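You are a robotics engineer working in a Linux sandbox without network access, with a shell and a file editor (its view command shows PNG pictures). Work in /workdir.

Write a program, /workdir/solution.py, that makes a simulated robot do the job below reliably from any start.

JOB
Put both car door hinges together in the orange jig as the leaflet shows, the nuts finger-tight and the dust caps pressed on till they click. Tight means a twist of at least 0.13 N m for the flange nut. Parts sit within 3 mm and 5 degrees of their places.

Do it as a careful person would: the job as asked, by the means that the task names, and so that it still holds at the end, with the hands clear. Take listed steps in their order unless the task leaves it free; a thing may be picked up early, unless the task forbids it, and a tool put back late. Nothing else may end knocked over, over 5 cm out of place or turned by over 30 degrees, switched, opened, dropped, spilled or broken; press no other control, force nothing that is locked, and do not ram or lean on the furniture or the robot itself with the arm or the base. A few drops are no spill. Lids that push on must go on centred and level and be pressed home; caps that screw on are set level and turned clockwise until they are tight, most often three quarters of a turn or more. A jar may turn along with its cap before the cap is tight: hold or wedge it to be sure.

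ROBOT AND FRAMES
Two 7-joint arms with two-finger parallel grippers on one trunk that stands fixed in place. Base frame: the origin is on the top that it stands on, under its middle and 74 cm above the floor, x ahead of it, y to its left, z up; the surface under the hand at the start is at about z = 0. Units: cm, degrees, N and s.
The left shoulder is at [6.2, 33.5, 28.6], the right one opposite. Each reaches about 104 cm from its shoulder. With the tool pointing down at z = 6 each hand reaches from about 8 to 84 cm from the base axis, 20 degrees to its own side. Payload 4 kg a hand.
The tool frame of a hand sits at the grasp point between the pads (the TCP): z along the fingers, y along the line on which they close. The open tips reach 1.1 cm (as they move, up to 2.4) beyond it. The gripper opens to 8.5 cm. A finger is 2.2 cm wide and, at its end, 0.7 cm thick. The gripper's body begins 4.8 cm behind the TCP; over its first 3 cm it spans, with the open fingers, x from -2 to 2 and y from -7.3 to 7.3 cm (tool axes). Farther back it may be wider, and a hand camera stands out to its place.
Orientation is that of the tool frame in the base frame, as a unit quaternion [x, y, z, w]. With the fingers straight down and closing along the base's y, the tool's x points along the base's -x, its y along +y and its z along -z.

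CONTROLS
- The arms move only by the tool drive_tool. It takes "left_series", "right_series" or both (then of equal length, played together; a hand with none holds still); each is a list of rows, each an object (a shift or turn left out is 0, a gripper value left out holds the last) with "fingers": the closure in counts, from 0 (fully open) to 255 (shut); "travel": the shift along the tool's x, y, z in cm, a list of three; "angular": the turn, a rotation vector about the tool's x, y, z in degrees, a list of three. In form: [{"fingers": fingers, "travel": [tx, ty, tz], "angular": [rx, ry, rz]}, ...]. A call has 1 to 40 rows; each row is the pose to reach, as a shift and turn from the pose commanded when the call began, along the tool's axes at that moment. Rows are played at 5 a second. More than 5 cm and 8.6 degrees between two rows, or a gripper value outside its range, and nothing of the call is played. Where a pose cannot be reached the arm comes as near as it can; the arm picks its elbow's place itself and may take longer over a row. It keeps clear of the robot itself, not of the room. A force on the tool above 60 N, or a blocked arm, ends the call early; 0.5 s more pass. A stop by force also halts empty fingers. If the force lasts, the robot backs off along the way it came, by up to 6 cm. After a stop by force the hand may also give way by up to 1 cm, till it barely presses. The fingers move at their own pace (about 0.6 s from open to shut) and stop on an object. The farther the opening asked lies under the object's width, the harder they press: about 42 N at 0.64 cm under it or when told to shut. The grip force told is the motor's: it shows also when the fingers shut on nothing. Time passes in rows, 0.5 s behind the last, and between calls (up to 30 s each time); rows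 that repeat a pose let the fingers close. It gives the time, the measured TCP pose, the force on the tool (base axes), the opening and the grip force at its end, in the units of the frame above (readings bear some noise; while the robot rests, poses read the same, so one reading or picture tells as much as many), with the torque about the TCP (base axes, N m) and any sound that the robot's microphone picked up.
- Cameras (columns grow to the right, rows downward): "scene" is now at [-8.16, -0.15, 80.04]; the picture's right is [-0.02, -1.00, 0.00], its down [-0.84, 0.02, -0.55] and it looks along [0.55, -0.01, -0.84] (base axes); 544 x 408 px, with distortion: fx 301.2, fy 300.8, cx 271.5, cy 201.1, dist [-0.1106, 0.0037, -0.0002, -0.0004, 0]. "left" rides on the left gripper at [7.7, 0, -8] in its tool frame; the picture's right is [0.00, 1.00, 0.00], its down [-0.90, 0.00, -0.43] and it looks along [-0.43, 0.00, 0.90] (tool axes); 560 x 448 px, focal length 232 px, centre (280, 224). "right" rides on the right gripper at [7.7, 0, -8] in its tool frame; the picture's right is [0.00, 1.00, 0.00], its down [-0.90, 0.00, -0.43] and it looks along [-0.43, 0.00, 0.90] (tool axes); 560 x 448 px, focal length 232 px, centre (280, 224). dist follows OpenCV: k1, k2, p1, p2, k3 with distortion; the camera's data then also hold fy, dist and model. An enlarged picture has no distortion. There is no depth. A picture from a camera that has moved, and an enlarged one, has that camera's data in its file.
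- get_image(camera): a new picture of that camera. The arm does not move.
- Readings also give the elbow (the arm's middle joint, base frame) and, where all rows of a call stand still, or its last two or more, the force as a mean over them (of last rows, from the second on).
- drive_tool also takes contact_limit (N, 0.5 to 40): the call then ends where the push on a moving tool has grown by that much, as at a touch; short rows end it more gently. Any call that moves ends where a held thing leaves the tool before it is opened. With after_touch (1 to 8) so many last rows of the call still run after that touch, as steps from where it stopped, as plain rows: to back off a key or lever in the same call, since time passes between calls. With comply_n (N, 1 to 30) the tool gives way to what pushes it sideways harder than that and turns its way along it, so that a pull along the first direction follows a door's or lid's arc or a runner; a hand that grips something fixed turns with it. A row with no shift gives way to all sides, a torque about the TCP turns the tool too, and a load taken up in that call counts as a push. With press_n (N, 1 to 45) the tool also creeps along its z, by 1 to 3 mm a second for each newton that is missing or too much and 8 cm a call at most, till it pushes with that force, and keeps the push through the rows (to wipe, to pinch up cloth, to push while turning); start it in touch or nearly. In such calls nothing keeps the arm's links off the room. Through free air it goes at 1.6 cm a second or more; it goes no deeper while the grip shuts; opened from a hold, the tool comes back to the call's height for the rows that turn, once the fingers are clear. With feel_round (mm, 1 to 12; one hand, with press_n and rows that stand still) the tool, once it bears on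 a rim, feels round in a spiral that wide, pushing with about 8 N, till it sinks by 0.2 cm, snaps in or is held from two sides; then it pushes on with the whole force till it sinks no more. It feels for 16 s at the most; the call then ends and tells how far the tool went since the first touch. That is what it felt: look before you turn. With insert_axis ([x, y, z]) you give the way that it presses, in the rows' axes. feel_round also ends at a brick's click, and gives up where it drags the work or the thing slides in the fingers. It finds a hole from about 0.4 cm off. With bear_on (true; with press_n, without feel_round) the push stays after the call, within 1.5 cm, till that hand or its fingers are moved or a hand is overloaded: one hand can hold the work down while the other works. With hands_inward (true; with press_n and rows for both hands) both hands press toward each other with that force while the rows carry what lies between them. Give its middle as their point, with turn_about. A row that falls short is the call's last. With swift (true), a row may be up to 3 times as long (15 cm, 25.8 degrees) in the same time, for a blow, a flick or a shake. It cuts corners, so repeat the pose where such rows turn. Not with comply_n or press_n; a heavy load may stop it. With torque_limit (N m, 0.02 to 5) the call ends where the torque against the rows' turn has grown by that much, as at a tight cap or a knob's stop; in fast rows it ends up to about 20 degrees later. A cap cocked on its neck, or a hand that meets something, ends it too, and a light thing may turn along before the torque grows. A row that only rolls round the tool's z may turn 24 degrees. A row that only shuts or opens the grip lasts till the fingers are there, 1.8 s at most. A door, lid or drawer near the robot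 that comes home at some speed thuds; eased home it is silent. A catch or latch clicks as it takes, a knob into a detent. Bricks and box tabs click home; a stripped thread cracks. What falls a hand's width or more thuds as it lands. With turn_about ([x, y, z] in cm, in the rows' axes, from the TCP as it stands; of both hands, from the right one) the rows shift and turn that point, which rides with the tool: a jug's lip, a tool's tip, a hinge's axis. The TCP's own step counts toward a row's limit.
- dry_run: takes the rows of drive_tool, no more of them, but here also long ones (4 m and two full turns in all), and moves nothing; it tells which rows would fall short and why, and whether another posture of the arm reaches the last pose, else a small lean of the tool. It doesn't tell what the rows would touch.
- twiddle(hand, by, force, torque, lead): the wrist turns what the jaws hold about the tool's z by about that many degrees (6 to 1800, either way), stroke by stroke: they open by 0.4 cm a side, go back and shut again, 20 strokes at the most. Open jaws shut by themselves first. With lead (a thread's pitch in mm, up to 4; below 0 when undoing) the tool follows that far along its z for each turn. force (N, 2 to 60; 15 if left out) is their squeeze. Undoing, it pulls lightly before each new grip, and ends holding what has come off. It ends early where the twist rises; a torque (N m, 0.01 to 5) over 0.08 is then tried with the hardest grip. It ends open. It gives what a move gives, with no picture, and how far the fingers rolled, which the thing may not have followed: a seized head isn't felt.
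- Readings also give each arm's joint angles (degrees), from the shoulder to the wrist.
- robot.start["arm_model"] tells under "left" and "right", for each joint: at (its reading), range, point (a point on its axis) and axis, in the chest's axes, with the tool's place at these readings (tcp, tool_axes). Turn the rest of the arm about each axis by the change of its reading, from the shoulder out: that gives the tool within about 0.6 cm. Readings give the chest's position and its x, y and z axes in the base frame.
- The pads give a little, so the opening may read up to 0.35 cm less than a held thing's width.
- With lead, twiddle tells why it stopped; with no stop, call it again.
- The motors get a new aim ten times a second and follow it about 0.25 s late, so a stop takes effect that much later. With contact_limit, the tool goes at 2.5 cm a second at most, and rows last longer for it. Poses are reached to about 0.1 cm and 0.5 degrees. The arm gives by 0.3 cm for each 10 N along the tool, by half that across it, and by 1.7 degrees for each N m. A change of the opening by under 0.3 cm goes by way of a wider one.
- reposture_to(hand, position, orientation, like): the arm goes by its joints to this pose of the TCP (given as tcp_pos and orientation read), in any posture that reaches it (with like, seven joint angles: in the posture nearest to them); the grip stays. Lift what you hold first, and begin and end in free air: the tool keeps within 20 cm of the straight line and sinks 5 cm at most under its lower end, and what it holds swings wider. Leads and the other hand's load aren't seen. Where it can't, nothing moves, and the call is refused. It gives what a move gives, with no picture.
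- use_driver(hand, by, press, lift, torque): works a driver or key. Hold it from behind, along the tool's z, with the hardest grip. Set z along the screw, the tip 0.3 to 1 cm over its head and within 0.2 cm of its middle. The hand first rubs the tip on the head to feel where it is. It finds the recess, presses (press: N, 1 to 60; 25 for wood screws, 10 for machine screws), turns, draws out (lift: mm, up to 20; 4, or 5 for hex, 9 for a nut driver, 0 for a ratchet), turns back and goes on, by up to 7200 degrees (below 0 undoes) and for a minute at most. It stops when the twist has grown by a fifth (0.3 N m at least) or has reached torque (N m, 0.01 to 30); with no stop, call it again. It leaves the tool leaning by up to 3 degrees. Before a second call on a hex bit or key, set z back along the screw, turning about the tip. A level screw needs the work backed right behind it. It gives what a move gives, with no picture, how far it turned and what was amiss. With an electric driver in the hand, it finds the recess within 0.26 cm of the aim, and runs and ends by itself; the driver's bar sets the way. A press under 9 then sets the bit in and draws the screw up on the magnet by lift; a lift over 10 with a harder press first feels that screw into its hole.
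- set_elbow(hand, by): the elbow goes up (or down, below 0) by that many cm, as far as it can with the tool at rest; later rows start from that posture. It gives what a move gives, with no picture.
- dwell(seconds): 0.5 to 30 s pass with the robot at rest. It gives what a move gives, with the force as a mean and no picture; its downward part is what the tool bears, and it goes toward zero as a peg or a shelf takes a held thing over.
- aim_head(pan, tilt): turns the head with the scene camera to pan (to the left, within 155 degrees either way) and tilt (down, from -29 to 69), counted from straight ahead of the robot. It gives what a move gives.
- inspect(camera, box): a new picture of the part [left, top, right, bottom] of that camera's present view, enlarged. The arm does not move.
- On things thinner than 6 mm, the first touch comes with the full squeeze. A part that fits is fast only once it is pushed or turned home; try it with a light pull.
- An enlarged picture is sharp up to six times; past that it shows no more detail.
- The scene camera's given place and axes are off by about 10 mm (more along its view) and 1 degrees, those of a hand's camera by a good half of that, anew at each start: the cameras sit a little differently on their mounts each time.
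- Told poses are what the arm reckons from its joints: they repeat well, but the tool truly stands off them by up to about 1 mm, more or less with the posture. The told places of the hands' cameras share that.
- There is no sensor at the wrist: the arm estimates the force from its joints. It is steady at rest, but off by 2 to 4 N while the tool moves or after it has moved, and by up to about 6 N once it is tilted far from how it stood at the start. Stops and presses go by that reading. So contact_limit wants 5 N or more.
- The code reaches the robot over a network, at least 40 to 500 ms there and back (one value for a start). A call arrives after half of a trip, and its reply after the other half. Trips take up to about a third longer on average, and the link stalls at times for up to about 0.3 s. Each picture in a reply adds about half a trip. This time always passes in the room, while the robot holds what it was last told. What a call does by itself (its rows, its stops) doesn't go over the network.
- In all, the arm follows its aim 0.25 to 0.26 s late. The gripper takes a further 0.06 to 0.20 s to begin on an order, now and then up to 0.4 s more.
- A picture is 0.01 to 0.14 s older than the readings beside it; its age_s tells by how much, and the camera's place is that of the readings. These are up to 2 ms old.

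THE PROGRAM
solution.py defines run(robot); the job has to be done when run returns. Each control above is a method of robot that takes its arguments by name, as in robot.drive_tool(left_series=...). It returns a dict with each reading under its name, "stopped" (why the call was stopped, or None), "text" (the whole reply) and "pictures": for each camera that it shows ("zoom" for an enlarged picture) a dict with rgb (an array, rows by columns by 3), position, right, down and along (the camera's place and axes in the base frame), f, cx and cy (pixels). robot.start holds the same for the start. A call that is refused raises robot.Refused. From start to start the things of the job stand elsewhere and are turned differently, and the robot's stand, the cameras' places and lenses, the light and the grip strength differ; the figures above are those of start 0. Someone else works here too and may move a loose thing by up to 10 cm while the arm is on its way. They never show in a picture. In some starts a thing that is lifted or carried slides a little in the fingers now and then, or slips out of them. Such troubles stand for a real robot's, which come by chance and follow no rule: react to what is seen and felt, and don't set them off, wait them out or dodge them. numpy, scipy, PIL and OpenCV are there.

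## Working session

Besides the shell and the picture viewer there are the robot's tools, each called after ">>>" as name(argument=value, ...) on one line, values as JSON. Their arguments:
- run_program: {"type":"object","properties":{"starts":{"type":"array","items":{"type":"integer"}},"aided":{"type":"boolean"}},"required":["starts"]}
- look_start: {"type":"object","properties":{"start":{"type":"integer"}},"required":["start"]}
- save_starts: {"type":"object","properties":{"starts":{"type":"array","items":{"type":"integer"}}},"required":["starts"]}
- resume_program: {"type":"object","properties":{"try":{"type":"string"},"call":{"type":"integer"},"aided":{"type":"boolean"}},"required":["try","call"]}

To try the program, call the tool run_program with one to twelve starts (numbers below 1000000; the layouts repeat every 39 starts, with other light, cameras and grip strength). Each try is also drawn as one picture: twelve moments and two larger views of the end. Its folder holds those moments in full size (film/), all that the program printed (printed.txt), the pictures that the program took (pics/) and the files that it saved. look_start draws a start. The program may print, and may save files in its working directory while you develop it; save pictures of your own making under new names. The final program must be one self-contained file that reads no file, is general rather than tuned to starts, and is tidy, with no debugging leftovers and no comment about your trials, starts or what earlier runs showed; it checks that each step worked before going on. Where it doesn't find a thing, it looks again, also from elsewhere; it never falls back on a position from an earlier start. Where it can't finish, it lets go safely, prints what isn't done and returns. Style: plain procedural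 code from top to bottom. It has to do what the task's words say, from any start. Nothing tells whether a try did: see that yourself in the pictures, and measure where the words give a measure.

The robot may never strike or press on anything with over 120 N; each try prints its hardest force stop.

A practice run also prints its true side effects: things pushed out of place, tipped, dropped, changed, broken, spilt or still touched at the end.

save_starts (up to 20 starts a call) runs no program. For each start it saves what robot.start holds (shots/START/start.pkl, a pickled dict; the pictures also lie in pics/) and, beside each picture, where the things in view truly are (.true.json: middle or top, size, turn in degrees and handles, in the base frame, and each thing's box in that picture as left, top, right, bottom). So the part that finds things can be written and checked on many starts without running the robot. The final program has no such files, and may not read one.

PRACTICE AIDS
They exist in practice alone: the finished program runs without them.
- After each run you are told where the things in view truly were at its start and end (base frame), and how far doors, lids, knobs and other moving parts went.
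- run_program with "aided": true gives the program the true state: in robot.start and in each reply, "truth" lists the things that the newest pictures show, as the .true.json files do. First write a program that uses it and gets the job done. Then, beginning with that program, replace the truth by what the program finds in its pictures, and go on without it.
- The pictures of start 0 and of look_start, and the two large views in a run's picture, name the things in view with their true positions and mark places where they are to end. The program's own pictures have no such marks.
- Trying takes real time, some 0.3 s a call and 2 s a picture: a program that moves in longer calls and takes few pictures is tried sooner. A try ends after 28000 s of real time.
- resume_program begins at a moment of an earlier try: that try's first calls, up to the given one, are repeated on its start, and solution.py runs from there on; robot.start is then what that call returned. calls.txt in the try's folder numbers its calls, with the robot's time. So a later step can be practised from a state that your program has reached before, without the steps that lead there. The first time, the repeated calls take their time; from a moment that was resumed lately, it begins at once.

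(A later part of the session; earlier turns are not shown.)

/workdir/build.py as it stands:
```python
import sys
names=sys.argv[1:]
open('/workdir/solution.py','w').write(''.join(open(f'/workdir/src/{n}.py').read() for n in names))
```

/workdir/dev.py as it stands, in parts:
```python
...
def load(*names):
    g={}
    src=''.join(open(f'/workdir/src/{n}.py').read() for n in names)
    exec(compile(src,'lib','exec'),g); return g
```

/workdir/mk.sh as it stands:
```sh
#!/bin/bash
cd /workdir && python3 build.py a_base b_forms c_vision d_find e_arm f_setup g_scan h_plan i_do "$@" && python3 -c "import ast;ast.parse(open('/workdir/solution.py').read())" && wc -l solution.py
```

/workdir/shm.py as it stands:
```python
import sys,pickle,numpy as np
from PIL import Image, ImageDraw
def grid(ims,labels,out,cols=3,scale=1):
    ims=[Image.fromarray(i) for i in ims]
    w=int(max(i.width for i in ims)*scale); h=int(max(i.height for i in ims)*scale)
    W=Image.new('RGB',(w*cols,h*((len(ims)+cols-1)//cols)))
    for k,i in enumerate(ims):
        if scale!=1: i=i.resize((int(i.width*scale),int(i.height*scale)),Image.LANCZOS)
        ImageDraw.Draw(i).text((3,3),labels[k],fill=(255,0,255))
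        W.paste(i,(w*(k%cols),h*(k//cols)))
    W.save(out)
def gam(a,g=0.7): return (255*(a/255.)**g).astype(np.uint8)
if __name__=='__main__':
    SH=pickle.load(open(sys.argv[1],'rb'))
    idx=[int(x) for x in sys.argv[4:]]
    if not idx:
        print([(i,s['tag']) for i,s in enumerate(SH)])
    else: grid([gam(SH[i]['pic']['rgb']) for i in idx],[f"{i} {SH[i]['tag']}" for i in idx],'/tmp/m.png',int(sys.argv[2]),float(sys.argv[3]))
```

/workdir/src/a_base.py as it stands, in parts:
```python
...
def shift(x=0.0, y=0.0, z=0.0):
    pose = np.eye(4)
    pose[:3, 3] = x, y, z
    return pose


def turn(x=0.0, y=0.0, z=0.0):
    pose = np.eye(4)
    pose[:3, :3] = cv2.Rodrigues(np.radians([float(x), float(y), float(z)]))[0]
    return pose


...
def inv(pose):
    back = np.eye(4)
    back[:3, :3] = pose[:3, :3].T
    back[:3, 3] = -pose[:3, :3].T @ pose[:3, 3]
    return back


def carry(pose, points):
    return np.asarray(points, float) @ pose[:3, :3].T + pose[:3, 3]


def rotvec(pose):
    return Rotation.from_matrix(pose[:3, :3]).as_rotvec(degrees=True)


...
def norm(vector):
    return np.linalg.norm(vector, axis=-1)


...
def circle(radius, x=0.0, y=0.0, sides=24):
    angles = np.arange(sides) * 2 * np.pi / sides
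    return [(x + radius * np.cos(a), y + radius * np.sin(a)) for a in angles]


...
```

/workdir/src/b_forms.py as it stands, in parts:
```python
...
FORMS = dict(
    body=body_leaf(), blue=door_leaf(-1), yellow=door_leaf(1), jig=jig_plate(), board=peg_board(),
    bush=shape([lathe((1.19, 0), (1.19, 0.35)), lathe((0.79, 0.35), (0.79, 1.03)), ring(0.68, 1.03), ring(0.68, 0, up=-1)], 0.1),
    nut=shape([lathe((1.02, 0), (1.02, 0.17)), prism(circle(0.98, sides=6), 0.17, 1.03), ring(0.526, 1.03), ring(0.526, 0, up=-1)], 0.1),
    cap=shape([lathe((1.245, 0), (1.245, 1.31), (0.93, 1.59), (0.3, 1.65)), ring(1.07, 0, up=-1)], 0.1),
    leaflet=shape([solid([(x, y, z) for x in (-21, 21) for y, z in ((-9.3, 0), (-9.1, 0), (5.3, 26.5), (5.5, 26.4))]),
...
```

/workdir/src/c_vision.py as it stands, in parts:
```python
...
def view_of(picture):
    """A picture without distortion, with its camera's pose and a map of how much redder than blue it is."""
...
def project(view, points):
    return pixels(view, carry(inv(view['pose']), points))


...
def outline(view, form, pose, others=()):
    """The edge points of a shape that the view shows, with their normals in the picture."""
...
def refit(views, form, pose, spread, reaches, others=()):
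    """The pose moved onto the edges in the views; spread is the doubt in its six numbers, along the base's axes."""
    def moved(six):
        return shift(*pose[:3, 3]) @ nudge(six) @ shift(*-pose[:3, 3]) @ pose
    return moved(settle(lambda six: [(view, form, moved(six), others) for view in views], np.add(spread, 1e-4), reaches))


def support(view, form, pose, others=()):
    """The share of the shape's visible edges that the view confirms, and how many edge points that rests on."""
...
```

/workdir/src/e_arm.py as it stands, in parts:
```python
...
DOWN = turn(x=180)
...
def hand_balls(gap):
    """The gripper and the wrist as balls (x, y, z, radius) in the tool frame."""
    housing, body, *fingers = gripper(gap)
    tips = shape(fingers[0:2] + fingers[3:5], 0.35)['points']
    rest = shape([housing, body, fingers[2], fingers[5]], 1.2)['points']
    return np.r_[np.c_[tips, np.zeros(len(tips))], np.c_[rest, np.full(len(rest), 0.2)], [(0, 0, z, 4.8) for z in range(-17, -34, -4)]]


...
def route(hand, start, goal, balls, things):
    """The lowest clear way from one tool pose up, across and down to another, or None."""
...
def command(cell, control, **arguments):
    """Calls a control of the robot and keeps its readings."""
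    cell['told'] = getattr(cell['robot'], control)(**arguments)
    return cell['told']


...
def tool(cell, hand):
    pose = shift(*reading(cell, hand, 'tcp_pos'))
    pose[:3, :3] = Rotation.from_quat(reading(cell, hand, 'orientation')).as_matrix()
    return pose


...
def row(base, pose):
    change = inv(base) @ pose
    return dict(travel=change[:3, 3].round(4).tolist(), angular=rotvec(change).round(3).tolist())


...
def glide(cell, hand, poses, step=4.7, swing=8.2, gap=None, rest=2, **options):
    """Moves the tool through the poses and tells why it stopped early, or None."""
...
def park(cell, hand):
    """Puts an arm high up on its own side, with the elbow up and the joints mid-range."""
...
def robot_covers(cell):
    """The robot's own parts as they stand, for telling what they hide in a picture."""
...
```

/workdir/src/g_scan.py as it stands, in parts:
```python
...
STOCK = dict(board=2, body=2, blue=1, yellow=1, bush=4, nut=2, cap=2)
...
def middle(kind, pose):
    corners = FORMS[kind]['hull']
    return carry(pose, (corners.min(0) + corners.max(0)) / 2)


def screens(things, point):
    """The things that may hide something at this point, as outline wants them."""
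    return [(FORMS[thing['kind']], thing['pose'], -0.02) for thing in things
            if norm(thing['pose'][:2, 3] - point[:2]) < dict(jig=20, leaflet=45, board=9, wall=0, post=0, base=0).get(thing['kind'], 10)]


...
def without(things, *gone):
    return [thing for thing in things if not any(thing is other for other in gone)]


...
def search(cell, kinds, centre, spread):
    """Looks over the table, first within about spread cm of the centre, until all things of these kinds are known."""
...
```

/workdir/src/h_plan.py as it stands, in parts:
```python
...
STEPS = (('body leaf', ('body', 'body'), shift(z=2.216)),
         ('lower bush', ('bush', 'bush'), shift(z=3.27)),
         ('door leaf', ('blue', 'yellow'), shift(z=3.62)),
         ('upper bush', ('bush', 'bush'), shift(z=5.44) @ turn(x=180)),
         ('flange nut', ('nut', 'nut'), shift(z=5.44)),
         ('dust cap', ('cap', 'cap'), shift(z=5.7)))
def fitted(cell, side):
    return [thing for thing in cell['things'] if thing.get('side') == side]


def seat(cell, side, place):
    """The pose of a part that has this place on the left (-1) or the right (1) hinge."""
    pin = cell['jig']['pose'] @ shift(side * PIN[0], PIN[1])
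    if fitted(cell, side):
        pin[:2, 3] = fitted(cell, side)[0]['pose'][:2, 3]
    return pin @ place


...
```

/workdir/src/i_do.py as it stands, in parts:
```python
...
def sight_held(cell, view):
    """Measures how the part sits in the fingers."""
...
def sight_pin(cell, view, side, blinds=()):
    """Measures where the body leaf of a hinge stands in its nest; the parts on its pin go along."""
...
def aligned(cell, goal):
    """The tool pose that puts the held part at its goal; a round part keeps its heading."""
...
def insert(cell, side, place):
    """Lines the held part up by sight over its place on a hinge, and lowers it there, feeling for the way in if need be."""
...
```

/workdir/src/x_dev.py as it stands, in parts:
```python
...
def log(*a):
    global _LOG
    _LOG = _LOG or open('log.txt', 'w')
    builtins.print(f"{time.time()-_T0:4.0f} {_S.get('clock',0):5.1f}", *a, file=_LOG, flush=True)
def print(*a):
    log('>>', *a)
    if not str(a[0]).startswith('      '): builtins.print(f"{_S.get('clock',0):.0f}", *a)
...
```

```bash
cd /workdir && f() { sed -n "$2" runs/$1/log.txt | sed 's/J \[[^]]*\]//; s/\(left\|right\) joints allow a turn[^]]*\]//' | cut -c1-330; }; f 015_start64 '311,322p'; echo; f 015_start70 '417,429p'; cat runs/015_start70/printed.txt | tail -50; cat src/x_collect.py | head -5; cat dev.py
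```

```text
1025 733.2 drive r 12  [28.75, 0.04, 11.81] F [1.0, 2.0, 0.0] g 2.45   
1026 733.2 VIEW 43 call 248 insert right 9
1026 733.2   held 0.6 [-0.14, -0.11, 0.04] [0.0, -0.2, -0.0]
1026 733.2   pin [-0.12, -0.08] 0.0
1027 734.4 drive r 2  [28.71, -0.14, 10.8] F [1.0, 2.0, 1.0] g 2.45   
1031 737.0 drive r 10 {'contact_limit': 8} [28.79, -0.0, 8.72] F [1.0, 0.0, 2.0] g 2.45   
1031 737.0   lower -> -0.01
1036 739.1 drive r 8 {'press_n': 16} [28.83, 0.02, 8.5] F [1.0, -3.0, 15.0] g 2.45    | heard: snap
1039 740.7 drive r 1  [28.82, -0.01, 8.49] F [1.0, 0.0, 1.0] g 3.32   
1040 741.7 drive r 2  [28.8, -0.03, 11.93] F [1.0, 1.0, -0.0] g 3.32   
1042 743.3 drive r 5  [28.78, -0.11, 15.82] F [1.0, 1.0, -0.0] g 8.52   
1043 743.3 VIEW 44 call 255 in_place right 14

1343 1006.3 drive r 11  [28.72, -0.06, 11.87] F [-2.0, 0.0, -0.0] g 2.48   
1344 1006.3 VIEW 56 call 341 insert right 9
1344 1006.3   held 0.63 [-0.07, -0.12, 0.04] [-0.0, -1.3, -0.0]
1344 1006.3   pin [-0.08, -0.06] 0.4
1346 1008.1 drive r 2  [28.76, 0.16, 10.84] F [-1.0, 1.0, -0.0] g 2.48   
1352 1011.0 drive r 10 {'contact_limit': 8} [28.71, 0.17, 8.78] F [-2.0, 0.0, 0.0] g 2.48   
1352 1011.0   lower -> 0.05
1359 1013.5 drive r 8 {'press_n': 16} [28.72, 0.13, 8.54] F [-4.0, -3.0, 16.0] g 2.48    | heard: snap
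1362 1015.2 drive r 1  [28.72, 0.12, 8.54] F [-2.0, 0.0, -0.0] g 3.37   
1364 1016.5 drive r 2  [28.74, 0.16, 11.93] F [1.0, 1.0, -1.0] g 3.37   
1365 1018.3 drive r 5  [28.7, 0.19, 15.93] F [-1.0, 1.0, -0.0] g 8.53   
1367 1018.3 VIEW 57 call 348 in_place right 14
1367 1018.3   pin [-0.13, -0.08] -0.1
371     stopped in row 2 (right hand): the held thing left the tool; the commanded pose is now the measured one
616     stopped in row 1 (right hand): the held thing left the tool; the commanded pose is now the measured one
702     the fingers closed to 0.0 cm on the nut
707     the nut is not where it was
end 1060.6 real 1445


import pickle, time
def run(robot):
    T0=time.time(); LOG=open('log.txt','w'); OUT=[]; TR={}
import pickle,sys,time
from shm import grid,gam
def load(*names):
    g={}
    src=''.join(open(f'/workdir/src/{n}.py').read() for n in names)
    exec(compile(src,'lib','exec'),g); return g
```

```bash
cd /workdir && cat t_scan.py | head -60; cat shm.py
```

```text
import pickle,glob,numpy as np,sys,cv2,time
from dev import *
g=load('a_base','b_forms','c_vision','d_find','e_arm','g_scan'); globals().update(g)
KIND={'body leaf':'body','blue dotted door leaf':'blue','yellow dotted door leaf':'yellow','flanged bush':'bush','flange nut':'nut','dust cap':'cap','peg board':'board'}
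def rebuild(cell,v):
    w=v['view']; cell['told']=v['told']
    P=w['pose']
    view=view_of(dict(rgb=w['rgb'],position=P[:3,3],right=P[:3,0],down=P[:3,1],along=P[:3,2],f=w['f'],cx=w['centre'][0]+.5,cy=w['centre'][1]+.5))
    return view|dict(hand=w['hand'],covers=robot_covers(cell))
def newcell(d):
    th=[dict(t) for t in d['things']]
    return dict(things=th,jig=[t for t in th if t['kind']=='jig'][0],tone=d['tone'],table=d.get('table',np.array([[-65,-33],[65,52.]])))
def draw(cell,view,fails=()):
    im=cv2.resize(gam(view['rgb']),None,fx=1,fy=1)
    for t in cell['things']:
        if t['kind'] in STOCK:
            pts,_=outline(view,FORMS[t['kind']],t['pose'])
            if len(pts)==0: continue
            uv=project(view,carry(t['pose'],pts))
            for u,v in uv[::2]: im[int(round(v)),int(round(u))]=(0,255,0)
            cv2.putText(im,f"{t['kind']} {t.get('share',0):.2f} {lean(t['pose']):.0f}",(int(uv[:,0].min()),int(uv[:,1].min())-3),0,0.4,(255,255,0))
    for s in fails:
        u,v=project(view,s); cv2.circle(im,(int(u),int(v)),9,(255,0,0),1)
    return im
def compare(cell,truth):
    out=[]; used=set()
    for t in truth:
        if t['name'] not in KIND: continue
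        k=KIND[t['name']]; c=[x for x in loose(cell,k) if norm(middle(k,x['pose'])[:2]-t['centre'][:2])<1.2]
        if not c: out.append(f"MISS {k}{t['centre']}"); continue
        x=c[0]; used.add(id(x)); e=middle(k,x['pose'])-t['centre']
        dy=wrap(heading(x['pose'])-t['yaw']-(30 if k=='nut' else 0),60 if k=='nut' else 360) if k not in('cap','bush') else 0
        tl=180-t['tilt'] if k=='bush' else t['tilt']
        bad=norm(e[:2])>0.25 or abs(e[2])>0.2 or abs(dy)>4 or abs(lean(x['pose'])-tl)>8
        out.append(f"{'BAD ' if bad else ''}{k} {x['share']:.2f}"+(f" e{e.round(2)} y{dy:.0f} t{lean(x['pose']):.0f}/{tl}" if bad else f" {norm(e[:2])*10:.1f}"))
    out+=[f"FALSE {x['kind']}{x['pose'][:3,3].round(1)} {x['share']:.2f}" for x in loose(cell) if id(x) not in used]
    return '; '.join(out)
if __name__=='__main__':
  for s in sys.argv[2:]:
    d=pickle.load(open(glob.glob(f'runs/01[34]_start{s}/col.pkl')[-1],'rb')); cell=newcell(d); ims=[]; T=[]
    for v in d['views']:
        if v['tag']=='cal' and 'k' not in sys.argv[1]: continue
        if v['tag'] not in('survey','cal') and 'c' not in sys.argv[1]: continue
        if v['tag'] not in('survey','cal') and last in('survey','cal'): print(s,'SURVEY',compare(cell,d['all']))
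        view=rebuild(cell,v); t=time.time(); f=scan(cell,view); T.append(round(time.time()-t,1)); ims.append(draw(cell,view,f)); last=v['tag']
    print(s,compare(cell,d['all']),T)
    grid(ims[:6],['']*6,f'/tmp/s{s}.png',3,1)
    if ims[6:]: grid(ims[6:],['']*30,f'/tmp/c{s}.png',4,0.8)
import sys,pickle,numpy as np
from PIL import Image, ImageDraw
def grid(ims,labels,out,cols=3,scale=1):
    ims=[Image.fromarray(i) for i in ims]
    w=int(max(i.width for i in ims)*scale); h=int(max(i.height for i in ims)*scale)
    W=Image.new('RGB',(w*cols,h*((len(ims)+cols-1)//cols)))
    for k,i in enumerate(ims):
        if scale!=1: i=i.resize((int(i.width*scale),int(i.height*scale)),Image.LANCZOS)
        ImageDraw.Draw(i).text((3,3),labels[k],fill=(255,0,255))
        W.paste(i,(w*(k%cols),h*(k//cols)))
    W.save(out)
def gam(a,g=0.7): return (255*(a/255.)**g).astype(np.uint8)
if __name__=='__main__':
    SH=pickle.load(open(sys.argv[1],'rb'))
    idx=[int(x) for x in sys.argv[4:]]
    if not idx:
        print([(i,s['tag']) for i,s in enumerate(SH)])
    else: grid([gam(SH[i]['pic']['rgb']) for i in idx],[f"{i} {SH[i]['tag']}" for i in idx],'/tmp/m.png',int(sys.argv[2]),float(sys.argv[3]))
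```

```bash
cd /workdir && cat > t_view.py <<'EOF'
import pickle,glob,numpy as np,sys,cv2,time
from dev import *
g=load('a_base','b_forms','c_vision','d_find','e_arm','f_setup','g_scan','h_plan','i_do'); globals().update(g)
KIND={'body leaf':'body','blue dotted door leaf':'blue','yellow dotted door leaf':'yellow','flanged bush':'bush','flange nut':'nut','dust cap':'cap','peg board':'board'}
def get(run,n):
    d=pickle.load(open(glob.glob(f'runs/{run}*/v{n:03d}.pkl')[-1],'rb'))
    th=[dict(t) for t in d['things']]
    cell=dict(things=th,jig=[t for t in th if t['kind']=='jig'][0],tone=d['tone'],table=d['table'],told=d['told'],held=d['held'],hands=d['hands'],lost={},unexplained=[],failed=[],working=d['view']['hand'])
    w=d['view']; P=w['pose']
    view=view_of(dict(rgb=w['rgb'],position=P[:3,3],right=P[:3,0],down=P[:3,1],along=P[:3,2],f=w['f'],cx=w['centre'][0]+.5,cy=w['centre'][1]+.5))
    view|=dict(hand=w['hand'],covers=robot_covers(cell))
    return cell,view,d
def over(view,items,im=None):
    im=gam(view['rgb']).copy() if im is None else im
    for form,pose,col,*oth in items:
        pts,_=outline(view,form,pose,oth[0] if oth else ())
        for u,v in project(view,carry(pose,pts)): cv2.circle(im,(int(round(u)),int(round(v))),0,col,1)
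    return im
if __name__=='__main__':
    ims=[];lab=[]
    for a in sys.argv[2:]:
        run,n=a.split(':'); cell,view,d=get(run,int(n)); items=[]
        if 'o' in sys.argv[1]:
            if cell['held']: items.append((FORMS[cell['held']['part']['kind']],tool(cell,view['hand'])@cell['held']['hold'],(0,255,0)))
            items+=[(FORMS[t['kind']],t['pose'],(255,0,255),screens(without(cell['things'],t),t['pose'][:3,3])) for t in cell['things'] if t['kind'] in STOCK]
        ims.append(over(view,items)); lab.append(a+' '+d['caller'])
    grid(ims,lab,'/tmp/m.png',2 if len(ims)<5 else 3,1)
EOF
export OMP_NUM_THREADS=1 OPENBLAS_NUM_THREADS=1; python3 t_view.py o 015_start64:43 015_start64:46 015_start64:47 015_start70:59; python3 - <<'EOF'
import pickle
for r,n in (('015_start64',43),('015_start64',46),('015_start64',47),('015_start70',59),('015_start70',60)):
    d=pickle.load(open(f'/workdir/runs/{r}/v{n:03d}.pkl','rb'))
    h=d['view']['hand']; print(r,n,d['told'][h+'_tcp_pos'],d['told'][h+'_orientation'],[(t['name'],t.get('centre'),t.get('tilt')) for t in d['truth'] if t['name'] in('dust cap','flange nut')])
EOF
```

```text
015_start64 43 [28.75, 0.04, 11.81] [0.925, -0.38, 0.0, 0.001] [('flange nut', [28.8, -10.0, 5.9], 0), ('dust cap', [28.7, 0.1, 9.8], 0), ('flange nut', [28.8, 0.0, 5.9], 0), ('dust cap', [30.8, -49.8, 0.8], 0)]
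015_start64 46 [28.73, -9.9, 11.82] [0.865, 0.502, 0.004, -0.002] [('flange nut', [28.8, -10.0, 5.9], 0), ('dust cap', [28.8, 0.0, 6.5], 0), ('flange nut', [28.8, 0.0, 5.9], 0), ('dust cap', [28.7, -9.9, 9.8], 1)]
015_start64 47 [28.95, -9.75, 15.89] [0.866, 0.5, 0.001, 0.0] [('flange nut', [28.8, -10.0, 5.9], 0), ('dust cap', [28.8, 0.0, 6.5], 0), ('flange nut', [28.8, 0.0, 5.9], 0), ('dust cap', [29.0, -9.7, 6.7], 23)]
015_start70 59 [28.68, -9.9, 12.01] [0.866, 0.501, 0.001, 0.0] [('flange nut', [28.8, -9.9, 5.9], 0), ('dust cap', [28.8, 0.1, 6.5], 0), ('flange nut', [28.8, 0.1, 5.9], 0), ('dust cap', [28.8, -9.9, 9.9], 1)]
015_start70 60 [28.77, -9.85, 15.51] [0.865, 0.502, 0.002, 0.002] [('flange nut', [28.8, -10.0, 5.9], 0), ('dust cap', [28.8, 0.1, 6.5], 0), ('flange nut', [28.8, 0.1, 5.9], 0), ('dust cap', [28.8, -9.9, 6.4], 5)]
```

View /tmp/m.png

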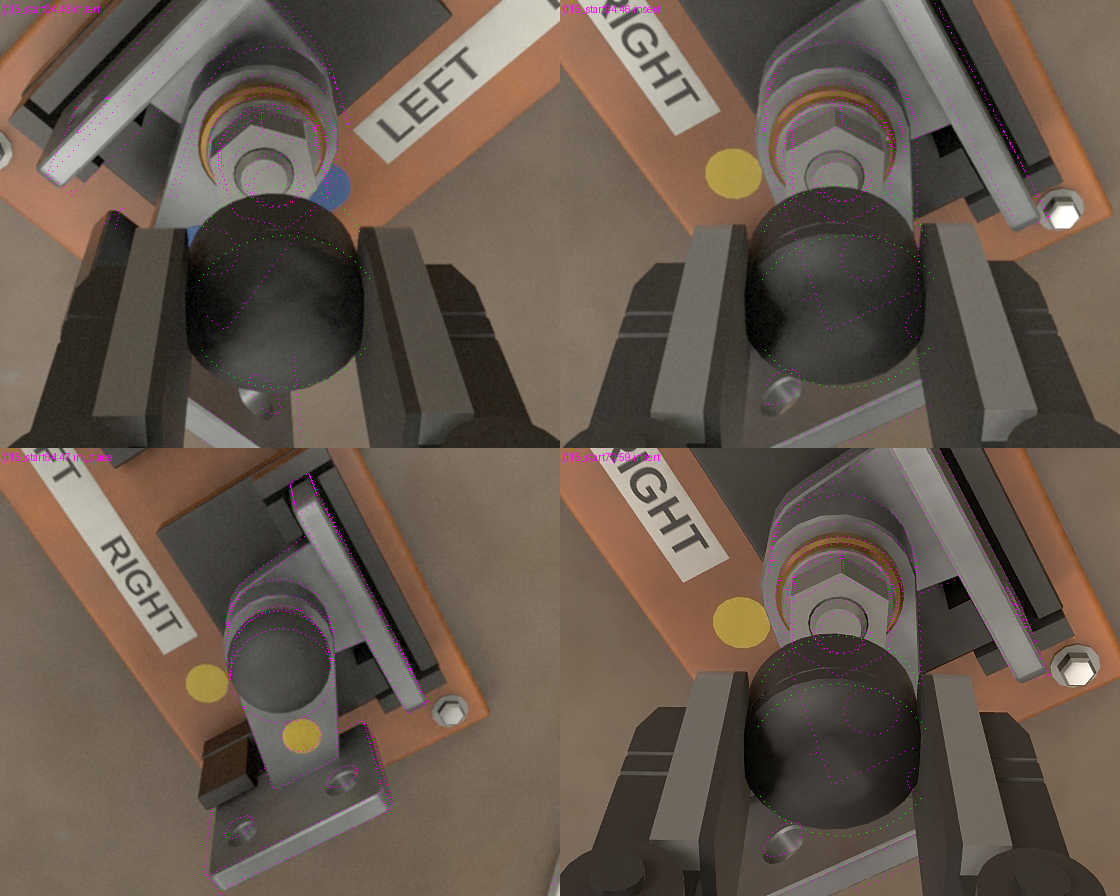

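```bash
cd /workdir && export OMP_NUM_THREADS=1 OPENBLAS_NUM_THREADS=1; cat > /tmp/a.py <<'EOF'
import sys; sys.path.insert(0,'/workdir')
from t_view import *
import re
for run in ('015_start64','015_start70'):
    L=open(f'runs/{run}/log.txt').read().split('\n')
    for i,l in enumerate(L):
        m=re.search(r'VIEW (\d+) call (\d+) insert',l)
        if not m: continue
        cell,view,d=get(run,int(m[1])); job=cell['held']; hand=job['hand']; kind=job['part']['kind']
        side=1 if carry(inv(cell['jig']['pose']),tool(cell,hand)[:3,3])[0]>0 else -1
        place=STEPS[len(fitted(cell,side))][2]
        h0=job['hold'].copy()
        sight_held(cell,view); sight_pin(cell,view,side,[(FORMS[kind],tool(cell,hand)@job['hold'],0.1)])
        t=aligned(cell,seat(cell,side,place))
        P=[np.array(eval(re.search(r'\[[-\d., ]+\]',x)[0])) for x in L[i:i+6] if ' drive ' in x][:2]
        tr=[x['centre'] for x in d['truth'] if KIND.get(x['name'])==kind and x['centre'][2]>6]
        tr=min(tr,key=lambda c:norm(np.array(c)-tool(cell,hand)[:3,3]))
        print(run[-2:],m[1],kind,hand,'hover->tgt',(t[:2,3]-tool(cell,hand)[:2,3]).round(2),'err1',(P[0][:2]-t[:2,3]).round(2),'err2',(P[-1][:2]-t[:2,3]).round(2),'prior-truth',(middle(kind,tool(cell,hand)@h0)-tr).round(2),'fit-truth',(middle(kind,tool(cell,hand)@job['hold'])-tr).round(2))
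EOF
python3 /tmp/a.py; head -c 1500 runs/015_start70/calls.txt
```

```text
64 10 body right hover->tgt [-0.04 -0.01] err1 [ 0.05 -0.06] err2 [0.12 0.03] prior-truth [0.11 0.03 0.05] fit-truth [0.2  0.01 0.02]
64 13 body right hover->tgt [ 0.07 -0.17] err1 [-0.01 -0.03] err2 [0.   0.05] prior-truth [0.09 0.06 0.04] fit-truth [-0.01  0.08  0.01]
64 16 bush right hover->tgt [-0.07  0.08] err1 [-0.04 -0.1 ] err2 [0.16 0.02] prior-truth [0.06 0.05 0.07] fit-truth [ 0.07 -0.04 -0.23]
64 19 bush right hover->tgt [ 0.02 -0.  ] err1 [ 0.04 -0.06] err2 [0.03 0.  ] prior-truth [-0.    0.06  0.06] fit-truth [0.   0.09 0.04]
64 22 blue right hover->tgt [ 0.1  -0.02] err1 [0.01 0.04] err2 [0.05 0.01] prior-truth [0.03 0.05 0.05] fit-truth [0.08 0.19 0.04]
64 25 yellow left hover->tgt [ 0.09 -0.15] err1 [0.04 0.01] err2 [-0.   -0.06] prior-truth [-0.04 -0.09  0.1 ] fit-truth [ 0.04 -0.13  0.01]
64 28 bush right hover->tgt [-0.06  0.06] err1 [-0.04 -0.04] err2 [ 0.02 -0.01] prior-truth [-0.04  0.04  0.06] fit-truth [-0.08 -0.12  0.05]
64 31 bush left hover->tgt [-0.12  0.04] err1 [-0.02  0.01] err2 [ 0.02 -0.03] prior-truth [-0.   -0.    0.06] fit-truth [-0.02 -0.1   0.01]
64 34 nut left hover->tgt [0.06 0.11] err1 [-0.02  0.06] err2 [ 0.02 -0.07] prior-truth [ 0.07  0.04 -0.02] fit-truth [ 0.07 -0.04 -0.06]
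64 40 nut right hover->tgt [0.  0.1] err1 [-0.05 -0.04] err2 [-0.04  0.07] prior-truth [-0.    0.04 -0.01] fit-truth [ 0.04  0.12 -0.02]
64 43 cap right hover->tgt [-0.01 -0.13] err1 [-0.03 -0.05] err2 [0.05 0.09] prior-truth [ 0.05 -0.06 -0.03] fit-truth [ 0.03  0.11 -0.07]
64 46 cap right hover->tgt [0.23 0.1 ] err1 [-0.   -0.02] err2 [-0.04  0.04] prior-truth [ 0.04  0.02 -0.02] fit-truth [-0.15 -0.07 -0.28]
70 10 body right hover->tgt [ 0.15 -0.1 ] err1 [-0.04 -0.02] err2 [-0.02  0.07] prior-truth [0.02 0.03 0.05] fit-truth [-0.09  0.06  0.01]
70 13 body left hover->tgt [0.06 0.04] err1 [-0.04  0.  ] err2 [ 0.03 -0.07] prior-truth [ 0.01 -0.03  0.06] fit-truth [-0.07 -0.07  0.08]
70 16 bush left hover->tgt [ 0.01 -0.15] err1 [ 0.   -0.02] err2 [ 0.01 -0.03] prior-truth [-0.05  0.02  0.06] fit-truth [-0.04 -0.06  0.04]
70 19 bush right hover->tgt [0.02 0.06] err1 [ 0.01 -0.06] err2 [ 0.01 -0.01] prior-truth [-0.1   0.09  0.07] fit-truth [-0.01  0.1   0.05]
70 22 blue right hover->tgt [-0.03  0.13] err1 [-0.04 -0.03] err2 [0.04 0.03] prior-truth [-0.07  0.09  0.04] fit-truth [-0.07 -0.01 -0.01]
70 25 yellow right hover->tgt [ 0.04 -0.21] err1 [-0.03 -0.02] err2 [-0.01  0.04] prior-truth [-0.01 -0.04  0.02] fit-truth [-0.05  0.07 -0.  ]
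70 28 bush right hover->tgt [ 0.14 -0.06] err1 [0.04 0.04] err2 [-0.05  0.03] prior-truth [-0.02  0.06  0.15] fit-truth [-0.07  0.15  0.1 ]
70 31 bush right hover->tgt [-0.07 -0.09] err1 [-0.06 -0.04] err2 [0.03 0.03] prior-truth [-0.05  0.07  0.05] fit-truth [-0.01  0.14  0.03]
70 34 nut right hover->tgt [-0.06 -0.1 ] err1 [-0.1  -0.04] err2 [-0.08 -0.03] prior-truth [-0.01 -0.01  0.04] fit-truth [0.   0.09 0.02]
70 38 nut left hover->tgt [ 0.18 -0.11] err1 [0.   0.03] err2 [-0.01 -0.05] prior-truth [-0.12 -0.01  0.04] fit-truth [-0.11 -0.08  0.01]
70 53 nut left hover->tgt [ 0.03 -0.15] err1 [0. 0.] err2 [ 0.08 -0.01] prior-truth [ 0.03 -0.04  0.09] fit-truth [ 0.04  0.09 -0.16]
70 56 cap right hover->tgt [0.02 0.21] err1 [0.02 0.01] err2 [-0.03  0.02] prior-truth [-0.07  0.03 -0.07] fit-truth [-0.19 -0.02 -0.11]
70 59 cap right hover->tgt [ 0.12 -0.03] err1 [-0.01 -0.08] err2 [0.05 0.11] prior-truth [-0.12  0.    0.07] fit-truth [-0.22  0.07 -0.01]
1 1.1 s drive_tool
2 9.8 s reposture_to
3 11.3 s drive_tool
4 19.5 s reposture_to
5 20.8 s aim_head
6 21.2 s get_image
7 23.4 s aim_head
8 23.7 s get_image
9 26.2 s dry_run
10 31.1 s drive_tool
11 31.4 s inspect
12 32.4 s dry_run
13 36.4 s drive_tool
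14 36.8 s inspect
15 37.8 s dry_run
16 42.8 s drive_tool
17 43.2 s inspect
18 44.5 s dry_run
19 48.7 s drive_tool
20 51.8 s reposture_to
21 52.2 s dry_run
22 56.8 s drive_tool
23 57.1 s inspect
24 58.2 s dry_run
25 61.0 s drive_tool
26 61.4 s inspect
27 62.5 s dry_run
28 68.0 s drive_tool
29 69.8 s drive_tool
30 70.3 s inspect
31 79.4 s dry_run
32 82.0 s drive_tool
33 82.3 s inspect
34 85.6 s dry_run
35 88.9 s drive_tool
36 89.3 s inspect
37 91.3 s dry_run
38 95.3 s drive_tool
39 95.7 s inspect
40 97.8 s dry_run
41 101.3 s drive_tool
42 101.6 s inspect
43 102.5 s dry_run
44 104.4 s drive_tool
45 108.3 s drive_tool
46 109.6 s drive_tool
47 110.8 s drive_tool
48 111.2 s dry_run
49 116.7 s drive_tool
50 117.0 s inspect
51 118.5 s drive_tool
52 121.6 s drive_tool
53 123.2 s drive_tool
54 124.5 s drive_tool
55 126.3 s drive_tool
56 126.6 s inspect
57 127.3 s dry_run
58 131.7 s drive_tool
59 132.2 s dry_run
60 137.8 s drive_tool
61 140.7 s drive_tool
62 141.0 s inspect
63 142.5 s dry_run
64 144.5 s drive_tool
65 148.6 s drive_tool
66 150.1 s drive_tool
67 151.3 s drive_tool
68 151.7 s dry_run
69 156.5 s drive_tool
70 156.9 s inspect
71 158.4 s drive_tool
72 161.7 s drive_tool
73 163.4 s drive_tool
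74 164.6 s drive_tool
75 166.5 s drive
```

```bash
cd /workdir && cat > src/x_track.py <<'EOF'


def run(robot):
    cell = dict(robot=robot, told=robot.start, working=None, held=None, things=[])
    park(cell, 'left'); park(cell, 'right')
    hand = 'right'
    for goal in (shift(29, -10, 24) @ turn(z=60) @ DOWN, shift(50, -20, 24) @ turn(z=150) @ DOWN):
        glide(cell, hand, route(hand, tool(cell, hand), goal, hand_balls(8.5), []), rest=3)
        command(cell, 'dwell', seconds=1)
        base = tool(cell, hand); cmd = base.copy()
        def step(name, d, n=1, rest=0, **o):
            nonlocal cmd
            new = shift(*d) @ cmd
            rows = [row(cmd, shift(*np.array(d) * (k + 1) / n) @ cmd) for k in range(n)]
            rows += [rows[-1]] * rest
            command(cell, 'drive_tool', right_series=rows, **o); cmd = new
            a = tool(cell, hand); command(cell, 'dwell', seconds=1); b = tool(cell, hand)
            print(name, d, (a[:3, 3] - cmd[:3, 3]).round(2), (b[:3, 3] - cmd[:3, 3]).round(2), rotvec(b @ inv(cmd)).round(2))
        step('side', (0.1, 0.1, -1), 1, 1)
        step('down', (0, 0, -1), 5, 2, contact_limit=8)
        step('down', (0, 0, -1), 5, 2, contact_limit=8)
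        step('x', (0.05, 0, 0)); step('x', (0.05, 0, 0)); step('x', (0.05, 0, 0)); step('x', (-0.05, 0, 0)); step('x', (-0.05, 0, 0)); step('x', (-0.05, 0, 0)); step('x', (-0.05, 0, 0))
        step('y', (0, 0.05, 0)); step('y', (0, 0.05, 0)); step('y', (0, 0.05, 0)); step('y', (0, -0.05, 0)); step('y', (0, -0.05, 0)); step('y', (0, -0.05, 0)); step('y', (0, -0.05, 0))
        step('down', (0, 0, -0.4), 2, 2, contact_limit=8)
        step('down', (0, 0, -0.4), 2, 2, contact_limit=8)
        step('up', (0, 0, 3), 2, 2)
        step('down', (0, 0, -1), 2, 2)
        step('down', (0, 0, -1), 5, 2, contact_limit=8)
        step('down', (0, 0, -1), 5, 2, contact_limit=8)
EOF
./mk.sh x_track
```

```text
1578 solution.py
```

>>> run_program(starts=[70], aided=true)

```text
start 70: the program ran to its end; ended at 181 s after 100 calls; force stops 0; side effects: none; picture: runs/016_start70/film.png
truly, at the start (base frame, cm): body leaf middle [14.9, 16.4, 2.2], turned 145.0 degrees; blue dotted door leaf middle [38.1, 14.2, 2.0], turned 89.0 degrees; flanged bush middle [36.3, 27.6, 2.0], turned 84.0 degrees; flanged bush middle [35.7, 22.3, 2.0], turned 84.0 degrees; body leaf middle [22.2, -25.3, 2.2], turned 162.0 degrees; yellow dotted door leaf middle [15.4, -5.8, 2.0], turned 18.0 degrees; flanged bush middle [36.7, -31.6, 2.0], turned 72.0 degrees; flanged bush middle [35.1, -36.7, 2.0], turned 72.0 degrees; flange nut middle [38.0, -4.9, 0.5], turned -63.0 degrees; dust cap middle [30.6, 15.5, 0.8], turned -42.0 degrees; flange nut middle [28.3, -33.9, 0.5], turned -37.0 degrees; dust cap middle [45.0, -15.1, 0.8], turned 128.0 degrees; leaflet middle [64.6, -2.0, 13.3], turned -85.0 degrees; peg board middle [38.7, 24.7, 1.1], turned -96.0 degrees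; peg board middle [38.5, -34.9, 1.1], turned -108.0 degrees
truly, at the end (base frame, cm): body leaf middle [14.9, 16.4, 2.2], turned 145.0 degrees; blue dotted door leaf middle [38.1, 14.2, 2.0], turned 89.0 degrees; flanged bush middle [36.3, 27.6, 2.0], turned 84.0 degrees; flanged bush middle [35.7, 22.3, 2.0], turned 84.0 degrees; body leaf middle [22.2, -25.3, 2.2], turned 162.0 degrees; yellow dotted door leaf middle [15.4, -5.8, 2.0], turned 18.0 degrees; flanged bush middle [36.7, -31.6, 2.0], turned 72.0 degrees; flanged bush middle [35.1, -36.7, 2.0], turned 72.0 degrees; flange nut middle [38.0, -4.9, 0.5], turned -63.0 degrees; dust cap middle [30.6, 15.5, 0.8], turned -42.0 degrees; flange nut middle [28.3, -33.9, 0.5], turned -37.0 degrees; dust cap middle [45.0, -15.1, 0.8], turned 128.0 degrees; leaflet middle [64.6, -2.0, 13.3], turned -85.0 degrees; peg board middle [38.5, -34.9, 1.1], turned -108.0 degrees
 (-0.05, 0, 0) [0.   0.07 0.01] [0.   0.07 0.01] [0. 0. 0.]
x (-0.05, 0, 0) [-0.04  0.08 -0.01] [-0.03  0.07 -0.01] [0. 0. 0.]
y (0, 0.05, 0) [-0.03  0.02 -0.01] [-0.03  0.02 -0.01] [0. 0. 0.]
y (0, 0.05, 0) [-0.04  0.08  0.  ] [-0.04  0.08  0.  ] [0. 0. 0.]
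y (0, 0.05, 0) [-0.04  0.03  0.  ] [-0.04  0.03  0.  ] [0. 0. 0.]
y (0, -0.05, 0) [-0.04  0.08  0.  ] [-0.04  0.08  0.  ] [0. 0. 0.]
y (0, -0.05, 0) [-0.03  0.   -0.02] [-0.03  0.01 -0.02] [0. 0. 0.]
y (0, -0.05, 0) [-0.03  0.06 -0.02] [-0.03  0.06 -0.02] [0. 0. 0.]
y (0, -0.05, 0) [-0.03 -0.01 -0.01] [-0.03  0.   -0.01] [0. 0. 0.]
down (0, 0, -0.4) [ 0.    0.05 -0.04] [ 0.    0.05 -0.03] [0. 0. 0.]
down (0, 0, -0.4) [-0.01  0.05  0.03] [-0.01  0.05  0.03] [0. 0. 0.]
up (0, 0, 3) [-0.05  0.02 -0.05] [-0.05  0.01 -0.06] [0. 0. 0.]
down (0, 0, -1) [ 0.03  0.02 -0.05] [ 0.03  0.02 -0.04] [0. 0. 0.]
down (0, 0, -1) [0.   0.04 0.  ] [0.01 0.04 0.  ] [0. 0. 0.]
down (0, 0, -1) [ 0.02  0.05 -0.03] [ 0.02  0.05 -0.03] [0. 0. 0.]
side (0.1, 0.1, -1) [ 0.    0.04 -0.05] [ 0.02  0.04 -0.03] [0. 0. 0.]
down (0, 0, -1) [0.03 0.06 0.03] [0.03 0.06 0.04] [0. 0. 0.]
down (0, 0, -1) [ 0.02  0.02 -0.02] [ 0.03  0.02 -0.02] [0. 0. 0.]
x (0.05, 0, 0) [-0.02  0.02 -0.01] [-0.02  0.02 -0.01] [0. 0. 0.]
x (0.05, 0, 0) [0.05 0.06 0.01] [0.04 0.06 0.  ] [0. 0. 0.]
x (0.05, 0, 0) [-0.01  0.06  0.  ] [-0.01  0.06  0.  ] [0. 0. 0.]
x (-0.05, 0, 0) [0.04 0.06 0.  ] [0.04 0.06 0.  ] [0. 0. 0.]
x (-0.05, 0, 0) [-0.02  0.05  0.  ] [-0.01  0.05  0.01] [0. 0. 0.]
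x (-0.05, 0, 0) [0.04 0.05 0.01] [0.04 0.05 0.01] [0. 0. 0.]
x (-0.05, 0, 0) [0.09 0.05 0.01] [0.09 0.05 0.01] [0. 0. 0.]
y (0, 0.05, 0) [ 0.09 -0.    0.01] [ 0.09 -0.    0.01] [0. 0. 0.]
y (0, 0.05, 0) [-0.02  0.07 -0.02] [-0.01  0.07 -0.01] [0. 0. 0.]
y (0, 0.05, 0) [-0.01  0.02 -0.01] [-0.01  0.02 -0.01] [0. 0. 0.]
y (0, -0.05, 0) [-0.01  0.06 -0.01] [-0.01  0.07 -0.01] [0. 0. 0.]
y (0, -0.05, 0) [-0.   -0.   -0.02] [-0.    0.01 -0.01] [0. 0. 0.]
y (0, -0.05, 0) [-0.    0.05 -0.01] [-0.    0.06 -0.01] [0. 0. 0.]
y (0, -0.05, 0) [-0.    0.01 -0.01] [-0.01  0.01  0.  ] [0. 0. 0.]
down (0, 0, -0.4) [-0.04 -0.   -0.02] [-0.03 -0.   -0.02] [0. 0. 0.]
down (0, 0, -0.4) [-0.   -0.   -0.03] [-0.   -0.   -0.01] [0. 0. 0.]
up (0, 0, 3) [-0.    0.09 -0.  ] [-0.    0.09 -0.01] [0. 0. 0.]
down (0, 0, -1) [-0.    0.06 -0.01] [-0.    0.06 -0.01] [0. 0. 0.]
down (0, 0, -1) [-0.02  0.05 -0.03] [-0.02  0.06 -0.02] [0. 0. 0.]
down (0, 0, -1) [-0.    0.07  0.01] [-0.    0.07  0.01] [0. 0. 0.]
```

```bash
cd /workdir && export OMP_NUM_THREADS=1 OPENBLAS_NUM_THREADS=1; cat > /tmp/b.py <<'EOF'
import sys; sys.path.insert(0,'/workdir')
from t_view import *
ims=[];lab=[]
for a in sys.argv[1:]:
    run,n=a.split(':'); cell,view,d=get(run,int(n)); job=cell['held']; hand=job['hand']; kind=job['part']['kind']
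    form=FORMS[kind]; p0=tool(cell,hand)@job['hold']
    p1=refit([view],form,p0,(0.1,0.1,0,0,0,0),(0.15,0.08,0.04,0.03))
    uv=project(view,middle(kind,p1)); x0,y0=int(uv[0]-125),int(min(uv[1]-125,448-250))
    im=cv2.resize(gam(view['rgb'],0.5)[y0:y0+250,x0:x0+250],None,fx=2,fy=2,interpolation=cv2.INTER_CUBIC)
    pts,_=outline(view,form,p1)
    for u,v in (project(view,carry(p1,pts))-(x0,y0)+.5)*2-.5: cv2.circle(im,(int(round(u)),int(round(v))),1,(0,255,0),-1)
    ims.append(im); lab.append(f"{a} {support(view,form,p1)[0]:.2f} {(inv(tool(cell,hand))@p1-job['hold'])[:3,3].round(2)}")
grid(ims,lab,'/tmp/m.png',3,1)
EOF
python3 /tmp/b.py 015_start64:46 015_start70:59 015_start70:56 015_start64:16 015_start70:53 015_start64:28
```

```text
(no output)
```

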